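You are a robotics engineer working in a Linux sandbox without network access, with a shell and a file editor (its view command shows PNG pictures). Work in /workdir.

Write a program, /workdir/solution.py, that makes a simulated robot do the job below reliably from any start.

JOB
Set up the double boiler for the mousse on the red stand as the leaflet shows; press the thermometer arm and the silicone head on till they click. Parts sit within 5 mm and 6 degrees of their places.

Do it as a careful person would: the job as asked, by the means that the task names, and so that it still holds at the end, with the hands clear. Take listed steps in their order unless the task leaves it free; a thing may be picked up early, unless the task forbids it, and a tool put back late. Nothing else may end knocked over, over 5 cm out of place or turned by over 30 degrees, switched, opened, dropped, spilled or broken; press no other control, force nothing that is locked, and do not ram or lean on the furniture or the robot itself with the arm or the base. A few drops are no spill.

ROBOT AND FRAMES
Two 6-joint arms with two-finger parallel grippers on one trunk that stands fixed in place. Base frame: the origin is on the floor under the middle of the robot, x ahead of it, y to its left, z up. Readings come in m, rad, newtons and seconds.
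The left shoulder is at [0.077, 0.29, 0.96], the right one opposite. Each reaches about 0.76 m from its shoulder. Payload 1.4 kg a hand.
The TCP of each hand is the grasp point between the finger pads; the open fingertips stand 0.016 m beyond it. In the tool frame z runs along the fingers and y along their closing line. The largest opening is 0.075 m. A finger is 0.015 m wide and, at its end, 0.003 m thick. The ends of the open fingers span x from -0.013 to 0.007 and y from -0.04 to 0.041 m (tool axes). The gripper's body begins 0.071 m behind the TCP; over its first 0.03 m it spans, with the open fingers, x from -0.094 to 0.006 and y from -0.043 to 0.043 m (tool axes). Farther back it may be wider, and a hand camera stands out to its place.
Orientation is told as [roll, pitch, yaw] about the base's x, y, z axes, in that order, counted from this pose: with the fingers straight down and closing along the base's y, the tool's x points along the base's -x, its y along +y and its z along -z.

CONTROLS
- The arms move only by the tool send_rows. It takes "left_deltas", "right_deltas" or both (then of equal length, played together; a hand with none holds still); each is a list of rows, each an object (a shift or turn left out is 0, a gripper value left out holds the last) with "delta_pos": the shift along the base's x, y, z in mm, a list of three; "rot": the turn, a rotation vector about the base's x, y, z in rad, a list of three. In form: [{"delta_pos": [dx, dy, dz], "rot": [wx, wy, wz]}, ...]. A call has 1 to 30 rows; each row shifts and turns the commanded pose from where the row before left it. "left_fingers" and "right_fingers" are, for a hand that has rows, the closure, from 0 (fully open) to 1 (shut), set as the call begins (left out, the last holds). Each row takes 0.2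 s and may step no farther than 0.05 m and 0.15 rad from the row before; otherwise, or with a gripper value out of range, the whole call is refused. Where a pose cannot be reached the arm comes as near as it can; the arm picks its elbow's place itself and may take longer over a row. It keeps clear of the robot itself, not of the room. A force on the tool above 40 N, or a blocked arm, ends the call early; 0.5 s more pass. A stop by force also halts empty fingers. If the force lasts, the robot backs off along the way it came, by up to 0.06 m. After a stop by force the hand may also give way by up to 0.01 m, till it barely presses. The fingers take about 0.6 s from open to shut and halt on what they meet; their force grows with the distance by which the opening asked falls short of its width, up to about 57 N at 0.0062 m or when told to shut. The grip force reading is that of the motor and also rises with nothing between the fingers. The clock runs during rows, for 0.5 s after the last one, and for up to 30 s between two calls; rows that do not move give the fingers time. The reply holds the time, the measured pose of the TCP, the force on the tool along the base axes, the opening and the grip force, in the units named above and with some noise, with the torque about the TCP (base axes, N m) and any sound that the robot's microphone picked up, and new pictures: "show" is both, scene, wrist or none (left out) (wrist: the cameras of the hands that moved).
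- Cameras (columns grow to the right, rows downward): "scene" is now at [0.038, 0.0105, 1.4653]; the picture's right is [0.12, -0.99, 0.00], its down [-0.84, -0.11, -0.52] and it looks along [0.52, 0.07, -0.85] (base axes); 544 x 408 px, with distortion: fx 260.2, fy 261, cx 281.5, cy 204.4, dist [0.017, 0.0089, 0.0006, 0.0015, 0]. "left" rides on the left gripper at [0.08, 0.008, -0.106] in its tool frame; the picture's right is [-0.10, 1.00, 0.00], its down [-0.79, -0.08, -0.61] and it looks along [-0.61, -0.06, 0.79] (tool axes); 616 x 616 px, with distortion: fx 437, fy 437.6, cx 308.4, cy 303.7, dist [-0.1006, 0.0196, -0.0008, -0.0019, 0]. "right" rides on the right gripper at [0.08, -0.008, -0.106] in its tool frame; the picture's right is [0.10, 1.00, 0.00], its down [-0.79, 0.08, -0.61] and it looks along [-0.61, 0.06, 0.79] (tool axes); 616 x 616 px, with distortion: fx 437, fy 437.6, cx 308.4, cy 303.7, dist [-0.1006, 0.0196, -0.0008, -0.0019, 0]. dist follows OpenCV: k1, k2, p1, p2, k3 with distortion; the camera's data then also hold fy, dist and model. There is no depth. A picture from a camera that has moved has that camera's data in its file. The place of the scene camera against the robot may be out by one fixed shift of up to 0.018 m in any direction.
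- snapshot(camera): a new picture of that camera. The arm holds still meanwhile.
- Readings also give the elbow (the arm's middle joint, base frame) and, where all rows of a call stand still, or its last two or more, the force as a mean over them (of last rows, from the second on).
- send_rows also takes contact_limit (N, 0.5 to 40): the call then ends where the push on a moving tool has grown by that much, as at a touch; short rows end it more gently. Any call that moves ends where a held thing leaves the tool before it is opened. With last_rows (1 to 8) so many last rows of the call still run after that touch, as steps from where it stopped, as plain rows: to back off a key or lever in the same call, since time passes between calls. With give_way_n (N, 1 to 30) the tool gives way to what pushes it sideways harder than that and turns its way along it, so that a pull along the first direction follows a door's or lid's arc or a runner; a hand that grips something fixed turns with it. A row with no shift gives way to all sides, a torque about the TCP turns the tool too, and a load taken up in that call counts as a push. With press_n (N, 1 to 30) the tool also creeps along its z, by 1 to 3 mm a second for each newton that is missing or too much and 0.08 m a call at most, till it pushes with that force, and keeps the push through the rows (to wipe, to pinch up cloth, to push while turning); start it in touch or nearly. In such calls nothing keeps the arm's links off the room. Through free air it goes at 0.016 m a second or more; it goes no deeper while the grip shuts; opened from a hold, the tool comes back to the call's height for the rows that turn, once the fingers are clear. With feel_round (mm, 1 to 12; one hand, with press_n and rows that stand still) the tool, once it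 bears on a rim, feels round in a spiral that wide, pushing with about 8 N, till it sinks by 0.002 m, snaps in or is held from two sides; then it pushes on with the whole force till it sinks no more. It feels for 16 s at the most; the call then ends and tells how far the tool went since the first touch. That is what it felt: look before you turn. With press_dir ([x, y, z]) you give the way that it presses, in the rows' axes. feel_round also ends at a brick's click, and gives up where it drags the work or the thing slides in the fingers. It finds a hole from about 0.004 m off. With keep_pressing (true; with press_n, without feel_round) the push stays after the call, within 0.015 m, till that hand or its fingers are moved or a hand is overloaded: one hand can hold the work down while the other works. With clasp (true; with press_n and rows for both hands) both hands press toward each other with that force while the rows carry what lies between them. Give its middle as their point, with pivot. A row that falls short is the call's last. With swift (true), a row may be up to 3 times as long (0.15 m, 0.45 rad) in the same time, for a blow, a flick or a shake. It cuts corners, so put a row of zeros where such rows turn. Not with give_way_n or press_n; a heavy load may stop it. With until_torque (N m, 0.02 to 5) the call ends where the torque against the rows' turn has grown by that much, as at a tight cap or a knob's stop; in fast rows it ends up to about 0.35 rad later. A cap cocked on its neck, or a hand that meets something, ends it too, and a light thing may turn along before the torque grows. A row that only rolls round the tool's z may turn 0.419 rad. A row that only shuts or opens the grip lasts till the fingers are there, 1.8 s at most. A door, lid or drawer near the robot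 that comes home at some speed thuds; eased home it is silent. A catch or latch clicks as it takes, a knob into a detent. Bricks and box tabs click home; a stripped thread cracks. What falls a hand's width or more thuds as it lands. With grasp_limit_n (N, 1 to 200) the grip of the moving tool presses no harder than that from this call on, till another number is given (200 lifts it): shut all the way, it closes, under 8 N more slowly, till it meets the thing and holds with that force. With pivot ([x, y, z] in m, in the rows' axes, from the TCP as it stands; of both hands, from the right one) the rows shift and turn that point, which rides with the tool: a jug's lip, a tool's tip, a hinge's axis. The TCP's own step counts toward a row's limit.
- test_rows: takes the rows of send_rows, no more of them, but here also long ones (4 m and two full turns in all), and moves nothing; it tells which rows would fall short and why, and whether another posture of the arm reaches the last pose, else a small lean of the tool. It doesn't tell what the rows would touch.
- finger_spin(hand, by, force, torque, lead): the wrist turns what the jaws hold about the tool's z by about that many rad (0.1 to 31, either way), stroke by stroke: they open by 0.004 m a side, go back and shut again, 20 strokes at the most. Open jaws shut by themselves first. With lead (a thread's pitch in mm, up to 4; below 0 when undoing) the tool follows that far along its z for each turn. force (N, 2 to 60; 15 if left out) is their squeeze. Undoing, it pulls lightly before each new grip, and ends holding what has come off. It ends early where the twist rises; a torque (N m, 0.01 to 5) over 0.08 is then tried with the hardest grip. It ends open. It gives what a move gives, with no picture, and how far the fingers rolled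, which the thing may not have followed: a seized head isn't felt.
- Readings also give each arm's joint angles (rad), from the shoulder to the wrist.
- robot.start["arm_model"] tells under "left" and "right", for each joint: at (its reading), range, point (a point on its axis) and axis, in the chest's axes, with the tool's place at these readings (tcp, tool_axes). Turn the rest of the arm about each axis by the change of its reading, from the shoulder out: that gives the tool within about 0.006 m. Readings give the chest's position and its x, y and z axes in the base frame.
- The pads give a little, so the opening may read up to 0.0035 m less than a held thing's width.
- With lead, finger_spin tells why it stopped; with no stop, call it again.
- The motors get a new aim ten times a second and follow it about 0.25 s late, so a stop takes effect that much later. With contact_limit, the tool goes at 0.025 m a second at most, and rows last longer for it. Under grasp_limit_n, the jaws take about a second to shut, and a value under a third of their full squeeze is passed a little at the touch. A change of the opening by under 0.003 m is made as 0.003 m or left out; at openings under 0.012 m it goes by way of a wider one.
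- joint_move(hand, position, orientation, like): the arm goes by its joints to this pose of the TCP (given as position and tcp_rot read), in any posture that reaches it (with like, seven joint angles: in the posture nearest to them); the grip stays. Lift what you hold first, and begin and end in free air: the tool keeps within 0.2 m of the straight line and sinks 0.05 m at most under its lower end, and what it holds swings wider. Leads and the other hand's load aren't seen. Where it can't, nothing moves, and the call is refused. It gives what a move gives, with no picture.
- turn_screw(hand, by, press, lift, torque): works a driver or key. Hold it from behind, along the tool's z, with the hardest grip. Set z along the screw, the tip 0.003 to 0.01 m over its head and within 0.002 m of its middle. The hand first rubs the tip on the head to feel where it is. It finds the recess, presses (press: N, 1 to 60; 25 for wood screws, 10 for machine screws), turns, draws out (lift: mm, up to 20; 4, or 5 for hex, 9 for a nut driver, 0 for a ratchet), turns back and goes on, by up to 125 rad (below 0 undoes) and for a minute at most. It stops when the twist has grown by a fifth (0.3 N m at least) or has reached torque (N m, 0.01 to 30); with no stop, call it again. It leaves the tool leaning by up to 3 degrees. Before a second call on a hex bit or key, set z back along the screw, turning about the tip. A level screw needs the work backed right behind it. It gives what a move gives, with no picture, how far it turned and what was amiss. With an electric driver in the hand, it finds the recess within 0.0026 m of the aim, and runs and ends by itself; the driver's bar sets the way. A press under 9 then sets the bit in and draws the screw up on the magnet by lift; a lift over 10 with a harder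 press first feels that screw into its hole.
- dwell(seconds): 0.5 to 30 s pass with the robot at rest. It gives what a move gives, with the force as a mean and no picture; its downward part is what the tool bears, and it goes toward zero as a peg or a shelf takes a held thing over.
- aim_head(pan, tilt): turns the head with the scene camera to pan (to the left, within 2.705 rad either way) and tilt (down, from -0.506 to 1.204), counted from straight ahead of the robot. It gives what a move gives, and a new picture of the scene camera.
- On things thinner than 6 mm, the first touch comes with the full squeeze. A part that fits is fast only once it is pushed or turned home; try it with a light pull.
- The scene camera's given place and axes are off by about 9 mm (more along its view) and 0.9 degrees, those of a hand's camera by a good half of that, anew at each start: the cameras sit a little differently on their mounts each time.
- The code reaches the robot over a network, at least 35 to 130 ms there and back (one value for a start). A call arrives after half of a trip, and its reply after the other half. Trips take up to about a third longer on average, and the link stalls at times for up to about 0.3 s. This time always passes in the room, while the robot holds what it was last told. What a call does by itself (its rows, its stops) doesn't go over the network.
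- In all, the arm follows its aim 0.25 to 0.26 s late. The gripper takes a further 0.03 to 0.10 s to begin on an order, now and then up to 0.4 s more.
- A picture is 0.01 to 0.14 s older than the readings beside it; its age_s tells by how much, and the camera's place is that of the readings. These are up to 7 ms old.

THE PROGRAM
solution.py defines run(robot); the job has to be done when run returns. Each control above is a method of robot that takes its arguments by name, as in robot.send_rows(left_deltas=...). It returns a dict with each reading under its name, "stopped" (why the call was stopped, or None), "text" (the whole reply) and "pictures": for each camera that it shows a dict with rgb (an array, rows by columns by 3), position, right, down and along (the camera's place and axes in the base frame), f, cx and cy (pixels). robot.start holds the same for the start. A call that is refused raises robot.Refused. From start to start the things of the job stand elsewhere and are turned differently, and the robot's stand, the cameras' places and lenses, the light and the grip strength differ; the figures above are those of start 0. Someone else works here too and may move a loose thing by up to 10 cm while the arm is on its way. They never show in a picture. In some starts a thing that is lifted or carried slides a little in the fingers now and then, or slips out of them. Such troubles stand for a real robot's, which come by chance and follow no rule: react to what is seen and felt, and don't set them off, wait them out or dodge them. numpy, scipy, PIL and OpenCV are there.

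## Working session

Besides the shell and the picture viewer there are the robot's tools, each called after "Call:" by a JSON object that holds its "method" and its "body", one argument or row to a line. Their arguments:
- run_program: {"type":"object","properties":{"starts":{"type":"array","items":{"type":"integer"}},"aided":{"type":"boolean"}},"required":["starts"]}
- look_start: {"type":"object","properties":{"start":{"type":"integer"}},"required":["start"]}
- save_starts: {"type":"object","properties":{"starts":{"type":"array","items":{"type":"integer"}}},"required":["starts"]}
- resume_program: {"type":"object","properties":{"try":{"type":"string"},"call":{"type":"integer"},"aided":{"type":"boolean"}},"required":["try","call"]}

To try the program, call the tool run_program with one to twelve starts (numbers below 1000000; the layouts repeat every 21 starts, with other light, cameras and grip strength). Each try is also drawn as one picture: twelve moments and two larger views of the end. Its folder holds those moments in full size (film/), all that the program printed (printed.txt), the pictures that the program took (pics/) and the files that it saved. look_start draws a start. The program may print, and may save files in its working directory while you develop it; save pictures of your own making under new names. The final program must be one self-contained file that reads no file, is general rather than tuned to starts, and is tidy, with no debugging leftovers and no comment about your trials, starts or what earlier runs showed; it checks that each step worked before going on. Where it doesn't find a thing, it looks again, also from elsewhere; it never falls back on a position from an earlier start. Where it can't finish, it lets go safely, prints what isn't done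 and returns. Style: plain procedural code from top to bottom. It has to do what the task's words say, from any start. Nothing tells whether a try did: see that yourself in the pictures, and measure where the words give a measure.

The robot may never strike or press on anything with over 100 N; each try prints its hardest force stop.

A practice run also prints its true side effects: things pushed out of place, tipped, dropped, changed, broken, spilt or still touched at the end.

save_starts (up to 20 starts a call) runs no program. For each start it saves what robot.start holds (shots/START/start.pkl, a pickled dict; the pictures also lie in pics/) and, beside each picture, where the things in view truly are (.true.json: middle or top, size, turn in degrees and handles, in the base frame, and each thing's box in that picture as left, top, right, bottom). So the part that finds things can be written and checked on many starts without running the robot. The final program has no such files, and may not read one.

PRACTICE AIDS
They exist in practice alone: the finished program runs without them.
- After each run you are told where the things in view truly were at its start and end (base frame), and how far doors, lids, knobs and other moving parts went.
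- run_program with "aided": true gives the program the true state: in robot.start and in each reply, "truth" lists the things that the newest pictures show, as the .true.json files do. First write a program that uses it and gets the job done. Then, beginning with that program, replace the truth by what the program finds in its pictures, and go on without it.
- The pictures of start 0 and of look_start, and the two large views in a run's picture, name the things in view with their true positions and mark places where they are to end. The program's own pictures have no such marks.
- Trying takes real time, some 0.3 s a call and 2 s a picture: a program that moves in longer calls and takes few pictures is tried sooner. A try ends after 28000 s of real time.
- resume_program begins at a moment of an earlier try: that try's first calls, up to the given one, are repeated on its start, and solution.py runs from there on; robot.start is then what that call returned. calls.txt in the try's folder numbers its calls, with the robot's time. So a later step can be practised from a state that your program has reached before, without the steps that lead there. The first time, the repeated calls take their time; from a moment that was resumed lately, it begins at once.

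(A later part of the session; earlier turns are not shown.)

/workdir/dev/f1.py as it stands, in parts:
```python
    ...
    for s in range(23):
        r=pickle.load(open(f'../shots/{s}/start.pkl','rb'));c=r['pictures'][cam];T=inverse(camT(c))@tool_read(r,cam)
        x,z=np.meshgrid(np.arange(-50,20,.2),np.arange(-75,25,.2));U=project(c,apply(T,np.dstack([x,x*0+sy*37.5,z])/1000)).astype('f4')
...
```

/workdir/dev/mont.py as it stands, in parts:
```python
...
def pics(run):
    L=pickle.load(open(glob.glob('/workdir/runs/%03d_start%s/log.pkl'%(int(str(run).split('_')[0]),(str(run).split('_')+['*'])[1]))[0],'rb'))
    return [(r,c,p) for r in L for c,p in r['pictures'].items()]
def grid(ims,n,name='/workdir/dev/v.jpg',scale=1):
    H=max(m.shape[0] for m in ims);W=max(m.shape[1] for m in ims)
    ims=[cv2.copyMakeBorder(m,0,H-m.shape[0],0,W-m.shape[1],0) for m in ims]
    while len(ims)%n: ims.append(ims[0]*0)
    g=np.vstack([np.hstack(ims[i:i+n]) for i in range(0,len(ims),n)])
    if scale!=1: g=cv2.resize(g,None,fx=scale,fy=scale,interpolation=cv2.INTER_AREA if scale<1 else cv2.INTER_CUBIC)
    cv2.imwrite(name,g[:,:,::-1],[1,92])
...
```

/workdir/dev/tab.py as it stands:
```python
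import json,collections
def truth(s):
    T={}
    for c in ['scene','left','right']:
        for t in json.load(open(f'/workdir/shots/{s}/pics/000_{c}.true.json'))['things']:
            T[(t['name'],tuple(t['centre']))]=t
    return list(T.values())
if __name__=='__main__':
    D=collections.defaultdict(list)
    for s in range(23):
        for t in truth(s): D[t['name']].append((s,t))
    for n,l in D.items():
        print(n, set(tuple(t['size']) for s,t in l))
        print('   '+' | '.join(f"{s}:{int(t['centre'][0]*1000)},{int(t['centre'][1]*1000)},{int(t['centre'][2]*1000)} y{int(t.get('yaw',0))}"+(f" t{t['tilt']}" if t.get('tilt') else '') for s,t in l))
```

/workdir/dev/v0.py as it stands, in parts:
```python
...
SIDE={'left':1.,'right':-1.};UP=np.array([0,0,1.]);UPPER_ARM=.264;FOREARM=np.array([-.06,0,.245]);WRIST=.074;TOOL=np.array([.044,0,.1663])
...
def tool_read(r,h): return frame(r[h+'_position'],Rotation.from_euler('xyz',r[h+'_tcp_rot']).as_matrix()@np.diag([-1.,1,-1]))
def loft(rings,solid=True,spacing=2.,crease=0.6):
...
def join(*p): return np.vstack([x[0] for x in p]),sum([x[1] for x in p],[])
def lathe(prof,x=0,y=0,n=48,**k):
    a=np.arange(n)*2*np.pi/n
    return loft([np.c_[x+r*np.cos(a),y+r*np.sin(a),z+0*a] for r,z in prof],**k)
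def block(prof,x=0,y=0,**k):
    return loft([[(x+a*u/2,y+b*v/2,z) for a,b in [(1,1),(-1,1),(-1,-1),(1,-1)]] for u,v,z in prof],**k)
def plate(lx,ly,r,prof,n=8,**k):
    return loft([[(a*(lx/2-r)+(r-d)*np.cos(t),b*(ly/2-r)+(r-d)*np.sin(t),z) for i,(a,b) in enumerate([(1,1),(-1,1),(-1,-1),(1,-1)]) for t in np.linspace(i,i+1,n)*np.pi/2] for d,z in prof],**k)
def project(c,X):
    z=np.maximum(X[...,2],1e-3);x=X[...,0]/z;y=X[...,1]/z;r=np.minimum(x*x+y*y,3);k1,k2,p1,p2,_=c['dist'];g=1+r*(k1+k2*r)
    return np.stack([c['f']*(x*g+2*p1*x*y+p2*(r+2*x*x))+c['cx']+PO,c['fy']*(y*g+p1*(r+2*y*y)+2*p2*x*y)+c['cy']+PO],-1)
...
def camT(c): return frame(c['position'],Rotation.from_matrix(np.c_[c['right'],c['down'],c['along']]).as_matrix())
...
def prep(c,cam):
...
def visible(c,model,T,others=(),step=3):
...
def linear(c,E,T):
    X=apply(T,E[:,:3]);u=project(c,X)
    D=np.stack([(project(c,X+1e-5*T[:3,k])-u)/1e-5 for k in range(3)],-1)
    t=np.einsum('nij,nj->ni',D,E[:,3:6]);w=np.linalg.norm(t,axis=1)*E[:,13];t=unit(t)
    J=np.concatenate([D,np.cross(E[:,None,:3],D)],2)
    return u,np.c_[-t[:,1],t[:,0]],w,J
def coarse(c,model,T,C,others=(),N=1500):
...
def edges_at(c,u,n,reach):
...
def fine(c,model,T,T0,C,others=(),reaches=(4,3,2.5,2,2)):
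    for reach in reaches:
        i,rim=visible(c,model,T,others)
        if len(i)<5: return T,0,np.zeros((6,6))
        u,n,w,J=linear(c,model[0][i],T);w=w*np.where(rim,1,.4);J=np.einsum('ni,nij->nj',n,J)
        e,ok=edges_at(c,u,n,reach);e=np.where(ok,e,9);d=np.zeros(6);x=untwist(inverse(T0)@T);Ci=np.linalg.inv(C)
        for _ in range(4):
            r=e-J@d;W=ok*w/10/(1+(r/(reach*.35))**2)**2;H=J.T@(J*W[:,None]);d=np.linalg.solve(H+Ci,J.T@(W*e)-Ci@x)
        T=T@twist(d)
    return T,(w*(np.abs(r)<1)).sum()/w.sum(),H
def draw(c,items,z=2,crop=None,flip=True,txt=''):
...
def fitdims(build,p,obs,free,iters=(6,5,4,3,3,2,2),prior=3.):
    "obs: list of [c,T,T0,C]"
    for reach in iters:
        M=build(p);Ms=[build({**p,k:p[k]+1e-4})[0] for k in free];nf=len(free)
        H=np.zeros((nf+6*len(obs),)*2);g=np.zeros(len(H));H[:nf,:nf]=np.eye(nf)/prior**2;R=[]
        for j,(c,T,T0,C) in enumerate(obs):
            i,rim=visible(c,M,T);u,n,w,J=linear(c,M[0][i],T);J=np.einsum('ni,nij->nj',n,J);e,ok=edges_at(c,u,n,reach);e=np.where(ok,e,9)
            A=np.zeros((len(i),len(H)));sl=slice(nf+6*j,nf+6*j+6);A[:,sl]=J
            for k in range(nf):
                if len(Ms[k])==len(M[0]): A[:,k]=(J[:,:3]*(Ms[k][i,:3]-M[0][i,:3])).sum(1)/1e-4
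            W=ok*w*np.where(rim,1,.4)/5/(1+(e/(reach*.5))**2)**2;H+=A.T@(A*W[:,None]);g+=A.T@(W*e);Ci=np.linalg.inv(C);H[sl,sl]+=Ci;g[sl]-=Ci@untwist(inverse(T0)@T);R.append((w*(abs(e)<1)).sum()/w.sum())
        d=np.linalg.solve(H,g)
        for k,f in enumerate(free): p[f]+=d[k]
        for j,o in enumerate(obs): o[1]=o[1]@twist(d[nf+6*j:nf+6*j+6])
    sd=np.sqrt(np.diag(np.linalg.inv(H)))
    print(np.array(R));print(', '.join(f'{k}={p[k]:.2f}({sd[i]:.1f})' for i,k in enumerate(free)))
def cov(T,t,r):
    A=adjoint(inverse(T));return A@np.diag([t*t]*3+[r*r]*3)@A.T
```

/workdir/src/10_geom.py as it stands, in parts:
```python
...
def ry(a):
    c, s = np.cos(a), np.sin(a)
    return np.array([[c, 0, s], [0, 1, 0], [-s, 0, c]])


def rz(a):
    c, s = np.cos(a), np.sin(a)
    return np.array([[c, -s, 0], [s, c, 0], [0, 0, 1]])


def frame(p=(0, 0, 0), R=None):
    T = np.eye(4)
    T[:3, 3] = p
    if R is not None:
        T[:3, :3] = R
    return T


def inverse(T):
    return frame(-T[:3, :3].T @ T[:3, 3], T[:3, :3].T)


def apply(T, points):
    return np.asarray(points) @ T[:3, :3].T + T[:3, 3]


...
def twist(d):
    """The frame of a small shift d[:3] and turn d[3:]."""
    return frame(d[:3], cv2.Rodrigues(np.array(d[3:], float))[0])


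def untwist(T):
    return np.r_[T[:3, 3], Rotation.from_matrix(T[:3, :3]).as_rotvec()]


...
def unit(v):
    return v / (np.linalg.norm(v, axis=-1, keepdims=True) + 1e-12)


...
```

View /workdir/dev/v.jpg

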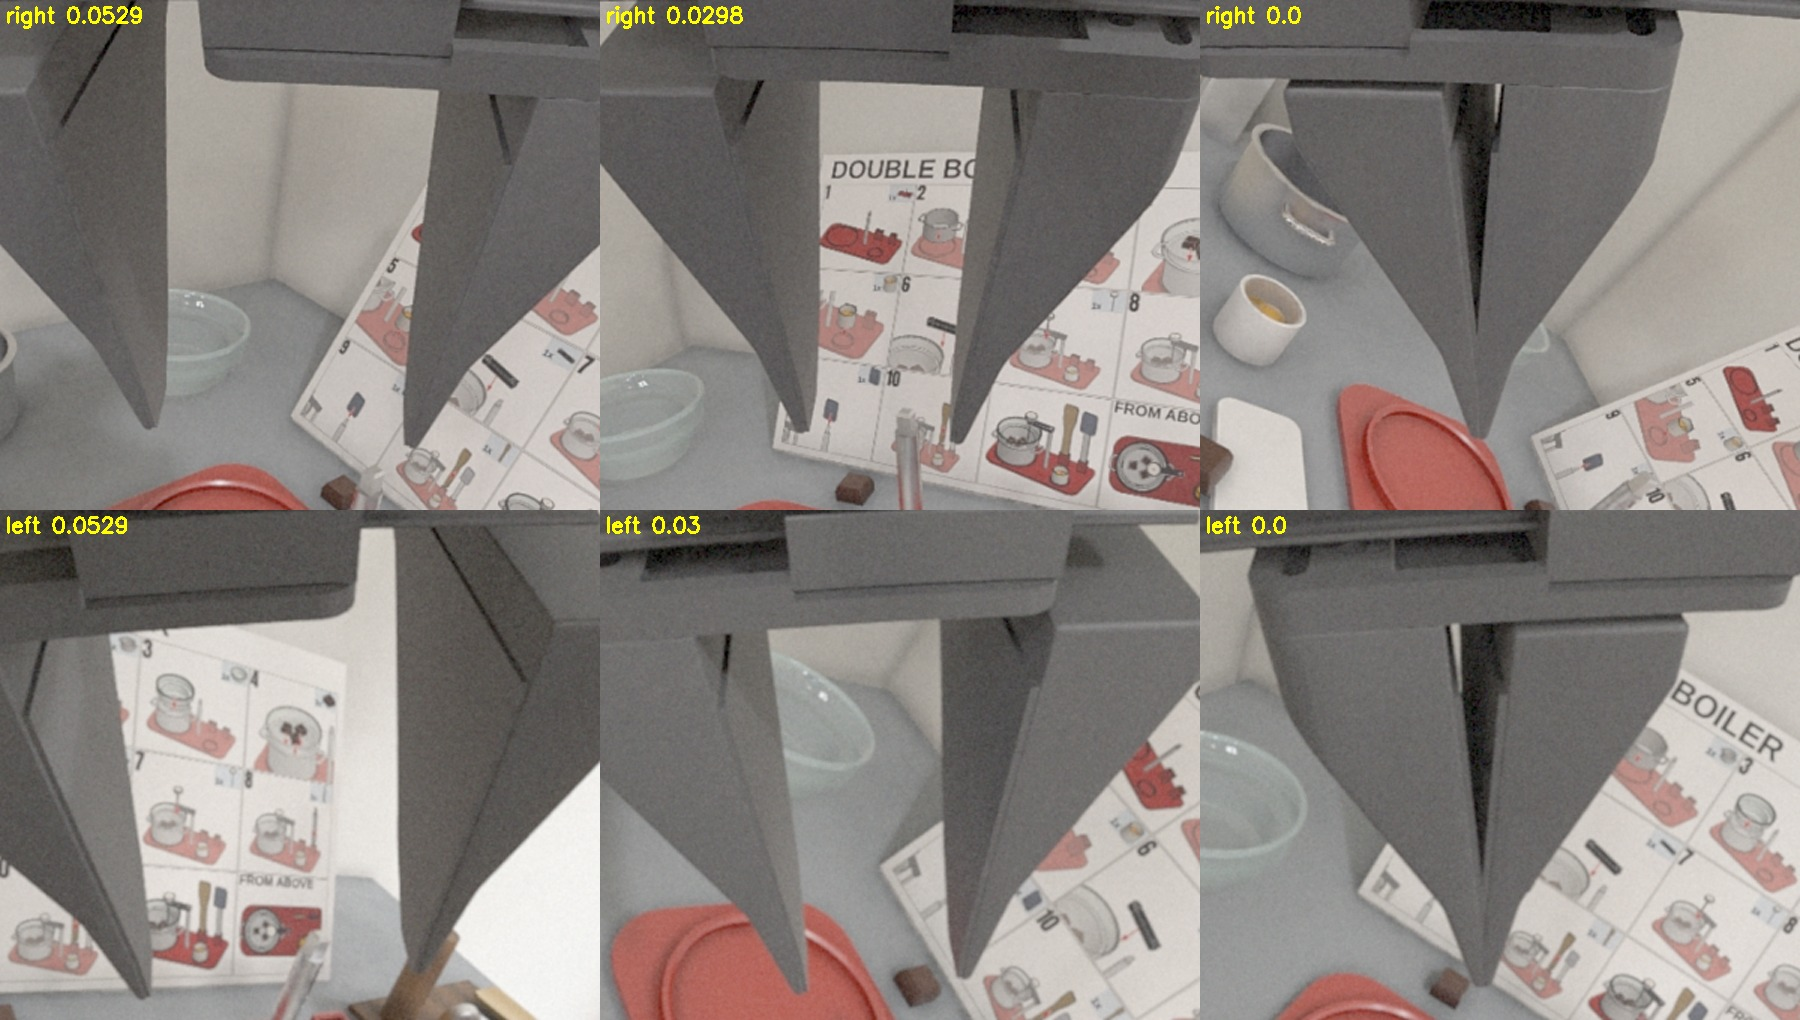

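View /workdir/dev/v2.jpg

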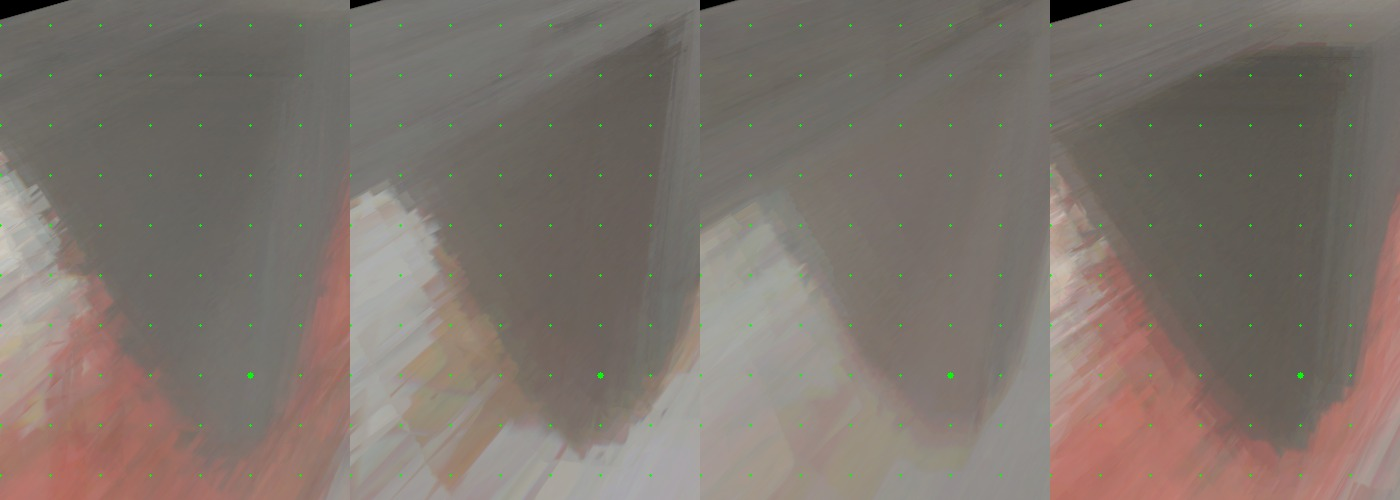

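```bash
cd /workdir/dev; cat > f2.py <<'E'
from v0 import *
p=dict(f0=5.5,b0=-57,i0=2.5,o0=24,z1=-2,f1=5.5,b1=-20,i1=0,o1=6.5,z2=10,b2=-12,f3=4,b3=-3,o3=2,i3=0,z3=16)
def fingers(p,w):
    g=type('g',(),p);f=(g.z2-g.z1)/(g.z3-g.z1)
    rows=[(-45,g.f0,g.b0,g.i0,g.o0),(g.z1,g.f1,g.b1,g.i1,g.o1),(g.z2,g.f1+(g.f3-g.f1)*f,g.b2,g.i1+(g.i3-g.i1)*f,g.o1+(g.o3-g.o1)*f),(g.z3,g.f3,g.b3,g.i3,g.o3)]
    out=[]
    for s in(1,-1):
        E,S=loft([[(x,s*(w*500+y),z) for x,y in [(f,o),(b,min(o,i+3)),(b,i),(f,i)][::s]] for z,f,b,i,o in rows],spacing=1,crease=3)
        out.append((E[E[:,2]>-.04],S))
    return join(*out)
def lite(c,cam):
    prep(c,cam);c['mask'][:]=0;c['mask'][450:]=1;return c
G=[]
for run in ['8_3','8_7','8_16']:
    P=pics(run)
    for h in SIDE:
        V=[(lite(c,cam),r[h+'_width'],inverse(camT(c))@tool_read(r,h)) for k,(r,cam,c) in enumerate(P) if cam==h and (r[h+'_width']<.07 or k%8==5)]
        for v in V[1:]: del v[0]['far']
        G.append(V)
C=np.diag([.004]*3+[.006]*3)**2;Ts=[]
def init(V):
    c,w,T0=V[0];Cc=cov(T0,.004,.006);T,s=coarse(c,fingers(p,w),T0,Cc);del c['far'];Ts.append([T,T0,Cc])
for V in G: init(V)
for s in range(23):
    r=pickle.load(open(f'../shots/{s}/start.pkl','rb'))
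    for h in SIDE: c=r['pictures'][h];G.append([(lite(c,h),r[h+'_width'],inverse(camT(c))@tool_read(r,h))]);init(G[-1])
free=list(p);nf=len(free)
for reach in (8,6,5,4,3,3,2,2,2,2):
    H=np.zeros((nf+6*len(G),)*2);g=np.zeros(len(H));H[:nf,:nf]=np.eye(nf)/4;R=[]
    for j,V in enumerate(G):
        T,T0,C=Ts[j];sl=slice(nf+6*j,nf+6*j+6);Ci=np.linalg.inv(C);H[sl,sl]+=Ci;g[sl]-=Ci@untwist(inverse(T0)@T)
        for c,wd,_ in V:
            M=fingers(p,wd);Ms=[fingers({**p,k:p[k]+1e-4},wd)[0] for k in free]
            i,rim=visible(c,M,T);u,n,w,J=linear(c,M[0][i],T);J=np.einsum('ni,nij->nj',n,J);e,ok=edges_at(c,u,n,reach);e=np.where(ok,e,9)
            A=np.zeros((len(i),len(H)));A[:,sl]=J
            for k in range(nf):
                if len(Ms[k])==len(M[0]): A[:,k]=(J[:,:3]*(Ms[k][i,:3]-M[0][i,:3])).sum(1)/1e-4
            W=ok*w/5/(1+(e/(reach*.5))**2)**2;H+=A.T@(A*W[:,None]);g+=A.T@(W*e);R.append((w*(abs(e)<.7)).sum()/w.sum())
    d=np.linalg.solve(H,g)
    for k,f in enumerate(free): p[f]+=d[k]
    for j,o in enumerate(Ts): o[0]=o[0]@twist(d[nf+6*j:nf+6*j+6])
sd=np.sqrt(np.diag(np.linalg.inv(H)));print(np.percentile(R,[0,10,50,90]));print(', '.join(f'{k}={p[k]:.2f}({sd[i]:.1f})' for i,k in enumerate(free)))
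E=np.array([untwist(T0@inverse(T)) for T,T0,_ in Ts])*1000;print(E[:6],E.mean(0),E.std(0),sd[nf:nf+6]*1000,sd[-6:]*1000)
grid([draw(c,[(fingers(p,w),Ts[1][0])],z=2)[300:800,200:1050] for c,w,_ in G[1][:4]],2)
E
python3 f2.py
```

```text
[0.12 0.24 0.82 0.87]
f0=5.07(0.5), b0=-52.26(0.6), i0=1.33(0.1), o0=21.24(0.2), z1=-15.20(0.5), f1=5.24(0.5), b1=-32.83(0.5), i1=1.07(0.0), o1=8.57(0.1), z2=1.91(0.6), b2=-19.05(0.6), f3=1.87(0.5), b3=-5.37(0.5), o3=2.42(0.1), i3=-0.07(0.0), z3=14.27(0.5)
[[-1.88  3.99 10.11 -4.92  3.05  7.5 ]
 [-0.57 -2.83  2.87 -0.39 -0.58 13.27]
 [-1.55 -1.22 -7.64 -6.35 -7.46 -5.66]
 [-3.1  -3.6  -6.31 -2.14 -6.61 -3.29]
 [-2.57  0.68 -2.93  6.29 11.26 -2.48]
 [-2.3  -0.74  0.53  2.25 -2.52  9.29]] [-0.41  0.04  0.01  0.03  0.7   1.36] [3.02 2.93 5.14 3.01 3.59 5.04] [0.46 0.02 0.5  0.62 1.7  0.84] [0.47 0.11 0.53 2.16 3.32 3.7 ]
```

View /workdir/dev/v.jpg

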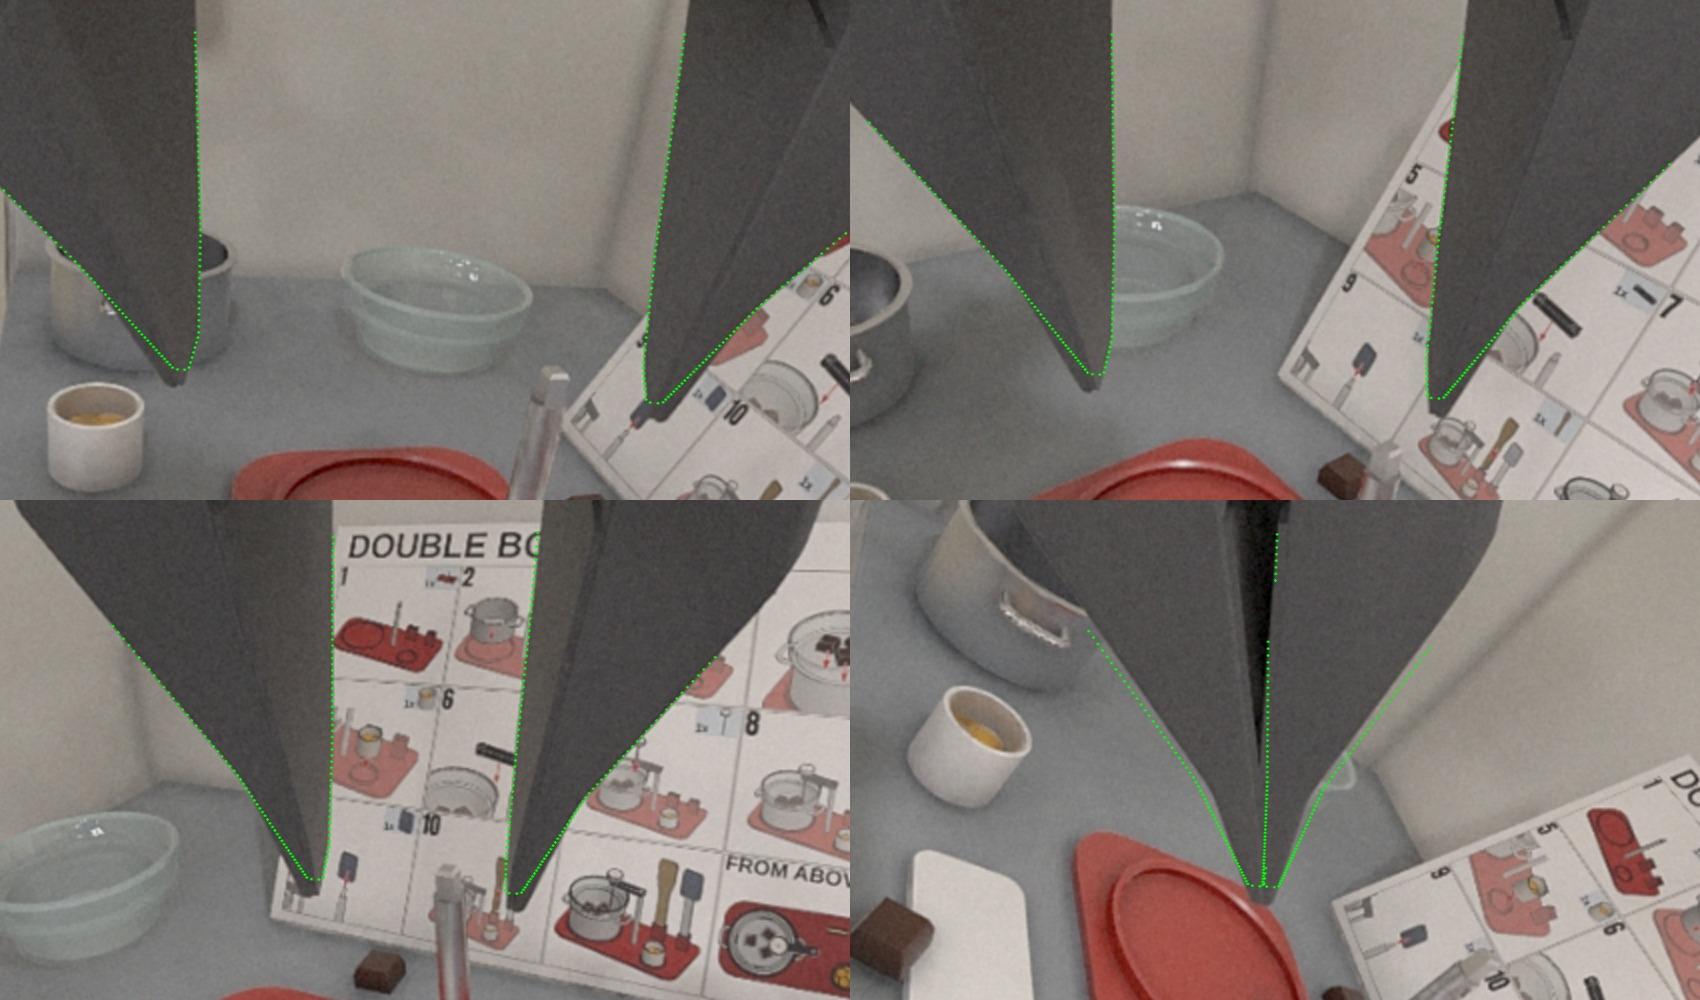

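```bash
cd /workdir/dev; python3 - <<'E'
s=open('f2.py').read()
s=s.replace("p=dict(f0=5.5,b0=-57,i0=2.5,o0=24,z1=-2,f1=5.5,b1=-20,i1=0,o1=6.5,z2=10,b2=-12,f3=4,b3=-3,o3=2,i3=0,z3=16)","p=dict(f0=5.07,b0=-52.26,i0=1.33,o0=21.24,z1=-15.2,f1=5.24,b1=-32.83,i1=1.07,o1=8.57,z2=1.91,b2=-19.05,f3=1.87,b3=-5.37,o3=2.42,i3=-.07,z3=14.27)")
s=s.replace("T,s=coarse(c,fingers(p,w),T0,Cc);","M=fingers(p,w);T=max([fine(c,M,coarse(c,M,T0@twist(np.linalg.cholesky(Cc)@RNG.normal(size=6)),Cc)[0],T0,Cc,reaches=(6,4,3,2,2,2)) for _ in range(8)],key=lambda x:x[1])[0];")
s=s.replace("out.append((E[E","E[:,13]*=np.where(E[:,2]>.01,3,1);out.append((E[E").replace("(8,6,5,4,3,3,2,2,2,2)","(6,5,4,3,3,2,2,2,2,2,2,2)")
open('f2.py','w').write(s)
E
python3 f2.py
```

```text
[0.12 0.32 0.81 0.86]
f0=5.38(0.5), b0=-51.86(0.6), i0=1.36(0.1), o0=21.00(0.2), z1=-15.45(0.5), f1=5.55(0.5), b1=-32.33(0.5), i1=1.04(0.0), o1=8.47(0.1), z2=1.81(0.6), b2=-18.90(0.6), f3=2.14(0.5), b3=-5.40(0.5), o3=2.41(0.0), i3=0.06(0.0), z3=14.34(0.5)
[[-1.73  4.03  9.63 -4.9   1.79  7.87]
 [-0.53 -2.78  2.43 -0.24 -0.71 13.21]
 [-1.68 -1.46 -8.15 -9.   -6.81 -5.73]
 [-3.11 -3.37 -6.83 -0.61 -6.29 -3.26]
 [-2.59  0.96 -3.48  8.27 11.19 -2.51]
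 [-2.21 -0.66  0.02  2.45 -2.95  9.41]] [-0.53  0.03  0.01  0.06  0.71  1.43] [2.9  2.95 5.47 3.62 4.05 5.1 ] [0.46 0.02 0.5  0.59 1.49 0.8 ] [0.46 0.09 0.51 2.05 2.75 3.12]
```

View /workdir/dev/v.jpg

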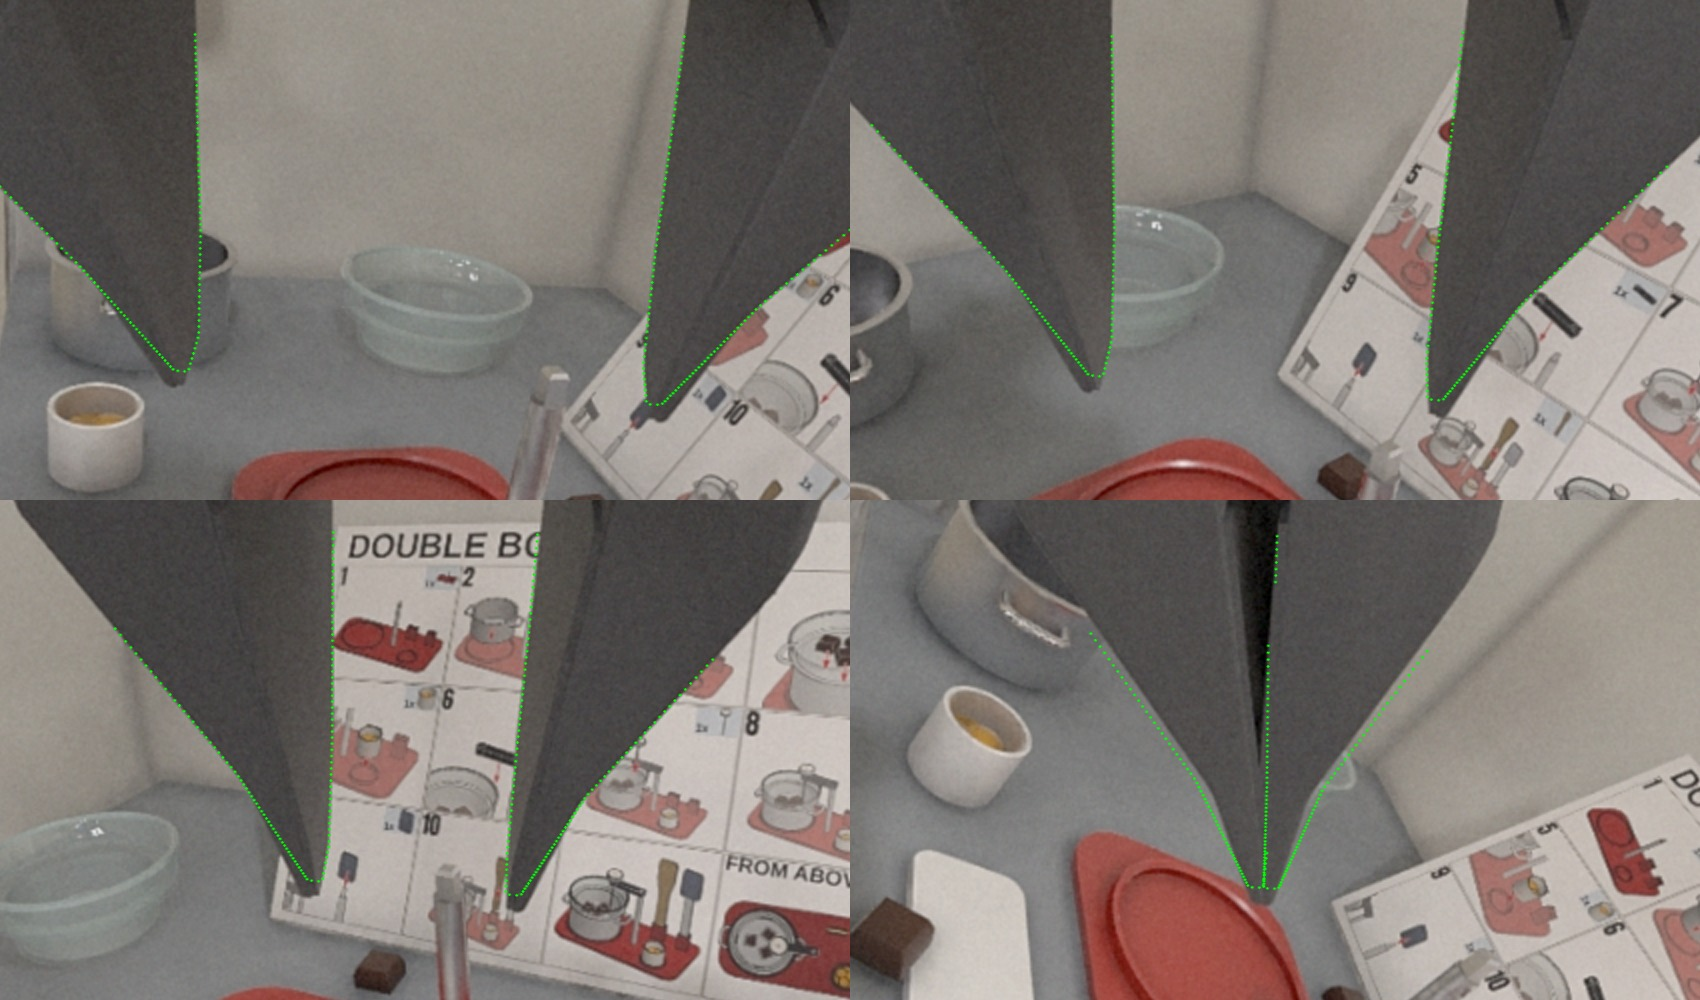

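```bash
cd /workdir/dev; sed -i 's/z1=-15.2,f1=5.24,b1=-32.83,i1=1.07,o1=8.57/z1=-9.5,f1=5.3,b1=-28.3,i1=.9,o1=6.6/; s/f3=1.87,b3=-5.37,o3=2.42,i3=-.07,z3=14.27/f3=4.3,b3=-0.5,o3=2.3,i3=0,z3=15.3/; s/(r\[h+._width.\]<.07 or/(.01<r[h+"_width"]<.07 or/' f2.py; python3 f2.py
```

```text
[0.59 0.86 0.94 0.97]
f0=5.40(0.5), b0=-62.30(0.9), i0=3.55(0.1), o0=20.94(0.2), z1=-12.54(0.5), f1=5.23(0.5), b1=-29.59(0.5), i1=0.83(0.0), o1=7.55(0.0), z2=1.68(0.6), b2=-19.00(0.6), f3=5.10(0.5), b3=-5.65(0.5), o3=2.81(0.0), i3=0.12(0.0), z3=14.52(0.5)
[[ -2.21   3.97   9.61  -6.07   5.18   6.48]
 [ -0.29  -2.75   2.48   0.01  -2.23  14.36]
 [ -2.01  -1.43  -8.2   -8.94  -4.73  -7.26]
 [ -2.5   -3.7   -6.92  -3.73 -10.14  -1.09]
 [ -2.92   0.8   -3.47   6.53  13.22  -3.9 ]
 [ -1.92  -0.74   0.01   1.47  -4.91  10.46]] [-0.49  0.05  0.04 -0.1   0.43  1.53] [2.9  2.98 5.5  5.2  4.84 5.28] [0.46 0.02 0.49 0.62 1.21 0.81] [0.46 0.07 0.5  1.96 2.4  2.73]
```

View /workdir/dev/v.jpg

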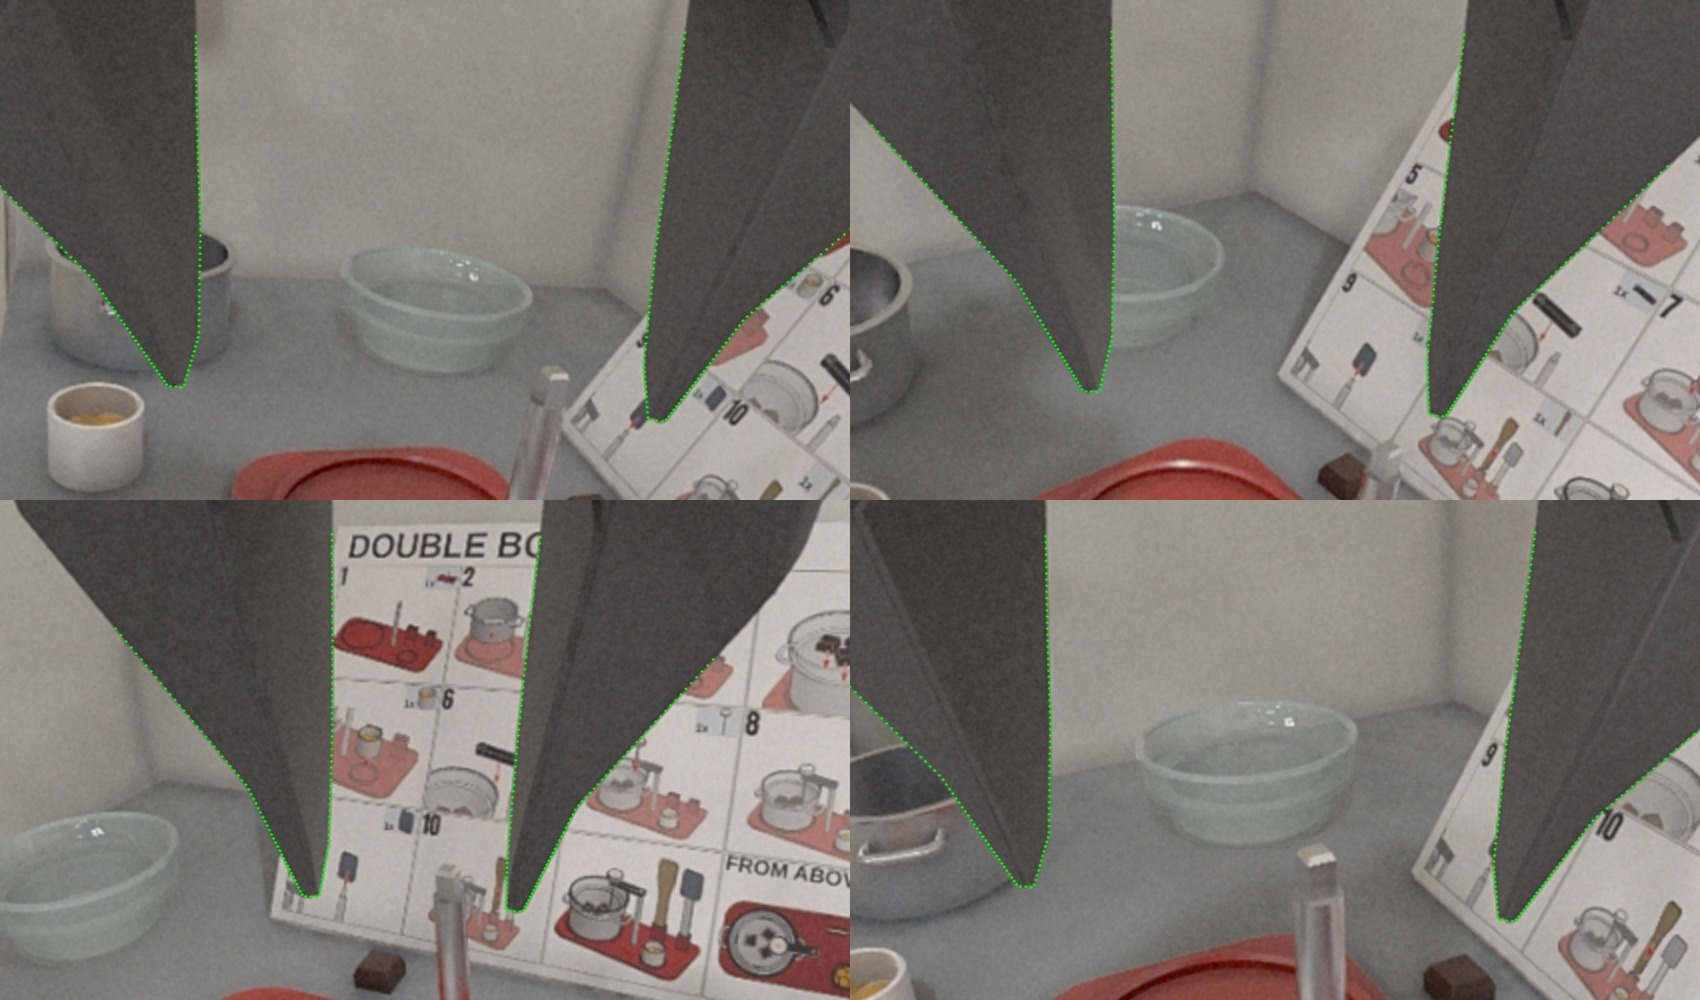

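```bash
cd /workdir
cd dev; cat > o1.py <<'E'
from v0 import *
from tab import truth
def G(p): return type('g',(),p)
def moved(m,R,t=(0,0,0)):
    E,S=m;E=E.copy();t=np.array(t)/1000
    for k in range(4): E[:,3*k:3*k+3]=E[:,3*k:3*k+3]@R.T
    E[:,:3]+=t;return E,[np.c_[s[:,:3]@R.T,s[:,3]-s[:,:3]@R.T@t] for s in S]
def tube(path,r,z,n=12):
    path=np.array(path,float);t=unit(np.gradient(path,axis=0));a=np.arange(n)*2*np.pi/n
    return loft([np.c_[p[0]-d[1]*r*np.cos(a),p[1]+d[0]*r*np.cos(a),z+r*np.sin(a)] for p,d in zip(path,t)],solid=False,crease=3)
def pot(p):
    g=G(p);c=[(g.hw-g.hc+g.hc*np.cos(a),g.hy-g.hc+g.hc*np.sin(a)) for a in np.linspace(0,np.pi/2,5)];half=[(g.hw,61)]+c;path=np.array(half+[(-x,y) for x,y in half[::-1]])
    return join(lathe([(g.r-g.b,0),(g.r-.3*g.b,.3*g.b),(g.r,g.b),(g.r,g.z0)],n=72,crease=3),lathe([(g.ro,g.z0),(g.ro,72),(g.ri,72),(g.ri,g.z0)],n=72),tube(path,g.tr,g.hz),tube(-path,g.tr,g.hz))
def bowl(p):
    g=G(p);return join(lathe([(g.r0,0),(g.r1,g.z1),(g.r2,g.z2)],n=72,crease=3),lathe([(g.r2,g.z2),(g.r3,g.z3),(g.r4,g.z4)],n=72,crease=3),lathe([(g.ro,g.z4),(g.ro,g.zt),(g.ri,g.zt),(g.ri,g.z4)],n=72))
def cup(p):
    g=G(p);return lathe([(g.r-g.b,0),(g.r-.3*g.b,.3*g.b),(g.r,g.b),(g.ro,42),(g.ri,42),(g.ri,30)],crease=1)
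def chunk(p):
    g=G(p);return block([(26,26,0),(g.t,g.t,g.h)],spacing=1.5)
def arm(p):
    g=G(p);return join(block([(g.w,67+g.e,0),(g.w,67+g.e,14)],0,(67-g.e)/2),lathe([(g.r,0),(g.r,14),(g.c,14),(2.5,11)],0,g.d,n=32),(lambda m:(m[0][m[0][:,2]>.0139],[]))(block([(g.s,g.s,10),(g.s,g.s,14)],solid=False)))
def therm(p):
    g=G(p);return join(lathe([(.5,0),(g.r,g.tip),(g.r,g.z0)],n=16,crease=1),lathe([(g.c,g.z0),(g.c,g.z1)],n=24),lathe([(g.R,g.z1),(g.R,g.z2)]))
def handle(p):
    g=G(p);return join(block([(g.t0,g.w0,0),(9,20,g.z0),(9,20,g.z1)]),block([(g.t,g.w,g.z1),(g.t,g.w,178-g.c),(g.t2,g.w2,178)]))
def head(p):
    g=G(p);return block([(g.t0,g.w0,0),(11,50,g.z0),(g.t1,50,g.z1),(g.t2,g.w2,g.z2),(g.t3,g.w3,76)])
def beech(p):
    g=G(p);return join(block([(g.t0,g.w0,0),(6,g.w,g.z0),(6,g.w,g.z1)]),block([(6,g.w,g.z1),(g.t2,g.w2,g.z2),(g.t3,g.w3,g.z3),(g.t4,g.w4,230)]))
def rest(p):
    g=G(p);return join(block([(280,200,0),(280,200,g.h)],spacing=4),lathe([(g.r,g.h),(g.r,106),(5,106),(2.5,102)],g.x,g.y,n=32),*[block([(g.t,l,g.h),(g.t,l,20)],x,y) for x,y,l in[(g.x1,g.y1,g.l1),(g.x2,g.y1,g.l1),(g.x3,g.y3,g.l3),(g.x4,g.y3,g.l3)]])
def platter(p): return plate(60,180,p['r'],[(1,0),(0,1),(0,7),(1,8)],spacing=3,crease=1)
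PAR=dict(pot=dict(r=65,b=5,z0=69,ro=69.5,ri=63,hw=23,hc=9,hy=90.5,tr=3,hz=58),bowl=dict(r0=46,r1=55,z1=8,r2=60,z2=32,r3=68,z3=37,r4=75,z4=62,ro=76.5,ri=72,zt=65.5),cup=dict(r=25.5,b=3,ro=26,ri=23),chunk=dict(t=21,h=16),
 arm=dict(w=18,e=8.5,r=10.5,c=5.5,d=75,s=8.6),therm=dict(r=2,tip=5,z0=97,c=4.5,z1=103,R=20,z2=114.5),handle=dict(t0=6,w0=15,z0=4,z1=156,t=4.5,w=12,c=4,t2=2.5,w2=8),head=dict(t0=10,w0=42,z0=5,t1=11,z1=35,t2=5,w2=49,z2=70,t3=3,w3=40),
 beech=dict(t0=4,w0=19,w=26,z0=5,z1=130,t2=6,w2=45,z2=180,t3=4,w3=48,z3=223,t4=3,w4=38),rest=dict(h=8,r=17,x=100,y=68,t=6,x1=50,x2=-70,y1=-42,l1=112,x3=-55,x4=-100,y3=62,l3=64),platter=dict(r=14))
NAME={'pot':'small steel pot','bowl':'small glass bowl','cup':'yolk cup','chunk':'chocolate chunk','arm':'thermometer arm','therm':'dial thermometer','handle':'spatula handle','head':'silicone head','beech':'beech spatula','rest':'utensil rest','platter':'chocolate platter'}
def truepose(k,t):
    y=np.radians(t['yaw']);R=rz(y+np.pi/2);mid=np.array([0,0,t['size'][2]/2])
    if k in('handle','head','beech'): R=R@ry(np.pi/2)
    if k=='arm': mid[1]=.0385
    if k=='therm': R=rz(np.radians(96))@ry(np.radians(t['tilt']))
    return frame(t['centre']-R@mid,R)
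def views():
    V=[]
    for r,cam,c in pics(6)[3:27]:
        e={'right':[0,-3.5,3.5,.5,.4,2.8],'left':[15,10,1,0,3.3,1.2]}[cam];Tt=tool_read(r,cam)
        V.append((1,c,cam,Tt@twist(np.r_[np.array(e[:3])/1000,np.radians(e[3:])])@inverse(Tt)@camT(c),Tt))
    D=pickle.load(open('cal.pkl','rb'));j=0
    for run in ['8_3','8_7','8_16']:
        for r,cam,c in pics(run):
            if cam=='scene': continue
            d=D[j];j+=1
            if d[6]>.75 and r[cam+'_width']>.07: V.append((int(run[2:]),c,cam,d[4]@inverse(d[5]),None))
    return V
if __name__=='__main__':
  V=views();ims=[]
  M0={h:prep(dict([v for v in V if v[2]==h][0][1]),h)['mask'] for h in SIDE}
  for k in sys.argv[1:]:
    p=PAR[k];build=globals()[k];M=build(p);cand=[]
    for s,c,cam,Tc,Tt in V:
        if k=='therm' and s!=1: continue
        for t in truth(s):
            if t['name']==NAME[k] and (k!='chunk' or t['tilt']==0):
                W=truepose(k,t);T0=inverse(Tc)@W;c['mask']=M0[cam];i,rim=visible(c,M,T0)
                if len(i)>20: cand.append((linear(c,M[0][i],T0)[2].sum(),c,cam,T0,np.diag([.0012]*3+[.005,.005,.01])**2+(cov(inverse(Tt)@W,.003,.012) if s==1 else 0)+np.diag([.004,.004,0,.07,.07,0])**2*(k=='therm')))
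    cand.sort(key=lambda x:-x[0]);cand=[(a,prep(dict(c),cam),cam,T0,C) for a,c,cam,T0,C in cand[:16 if k in('pot','bowl') else 8 if k!='therm' else 4]]
    for it in range(2):
        M=build(p);obs=[[c,fine(c,M,coarse(c,M,T0,C)[0],T0,C)[0],T0,C] for _,c,cam,T0,C in cand]
        print(k);fitdims(build,p,obs,list(p),iters=(8,6,5,4,3,3) if it==0 else (4,3,3,2,2,2),prior=2)
    M=build(p)
    for o in obs[:3]:
        i,_=visible(o[0],M,o[1]);u=project(o[0],apply(o[1],M[0][i,:3]));ims.append(draw(o[0],[(M,o[1])],z=float(np.clip(460/np.ptp(u,axis=0).max(),.82,5)),crop=500))
  grid(ims,3)
E
python3 o1.py pot bowl cup chunk
```

```text
pot
[0.79 0.38 0.71 0.86 0.75 0.82 0.82 0.8  0.85 0.7  0.74 0.75 0.66 0.77 0.62 0.79]
r=64.22(0.1), b=9.10(0.3), z0=71.15(0.1), ro=67.38(0.1), ri=60.79(0.1), hw=22.00(0.1), hc=9.98(0.3), hy=86.90(0.2), tr=2.74(0.0), hz=56.55(0.1)
pot
[0.64 0.62 0.73 0.86 0.73 0.81 0.81 0.81 0.83 0.77 0.75 0.77 0.66 0.78 0.6  0.77]
r=64.63(0.1), b=10.23(0.3), z0=71.05(0.1), ro=67.19(0.2), ri=60.57(0.1), hw=21.92(0.1), hc=10.76(0.3), hy=87.29(0.2), tr=2.49(0.0), hz=56.62(0.1)
bowl
[0.72 0.69 0.78 0.71 0.51 0.57 0.71 0.67 0.48 0.74 0.68 0.72 0.77 0.73 0.84 0.78]
r0=35.85(0.8), r1=57.13(0.2), z1=11.85(0.4), r2=59.63(0.8), z2=36.57(2.0), r3=70.65(0.1), z3=40.68(0.4), r4=72.01(0.8), z4=62.36(0.3), ro=76.24(0.1), ri=71.79(0.1), zt=66.23(0.3)
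bowl
[0.75 0.87 0.88 0.7  0.53 0.56 0.69 0.63 0.5  0.73 0.64 0.69 0.73 0.7  0.81 0.72]
r0=36.19(0.8), r1=57.62(0.2), z1=12.46(0.4), r2=58.32(1.0), z2=36.67(2.0), r3=71.32(0.2), z3=41.28(0.4), r4=72.22(0.9), z4=62.45(0.3), ro=76.32(0.1), ri=71.54(0.1), zt=66.05(0.3)
cup
[0.98 0.99 0.98 0.51 0.99 1.   0.72 0.84]
r=26.01(0.1), b=3.07(0.3), ro=26.06(0.1), ri=22.78(0.1)
cup
[0.99 0.99 0.97 0.48 0.99 1.   0.73 0.9 ]
r=26.02(0.1), b=3.01(0.3), ro=26.08(0.1), ri=22.80(0.1)
chunk
[0.89 0.8  0.86 0.79 0.88 0.71 0.84 0.87]
t=20.91(0.1), h=14.89(0.2)
chunk
[0.86 0.92 0.86 0.8  0.83 0.69 0.83 0.87]
t=20.81(0.1), h=14.97(0.2)
```

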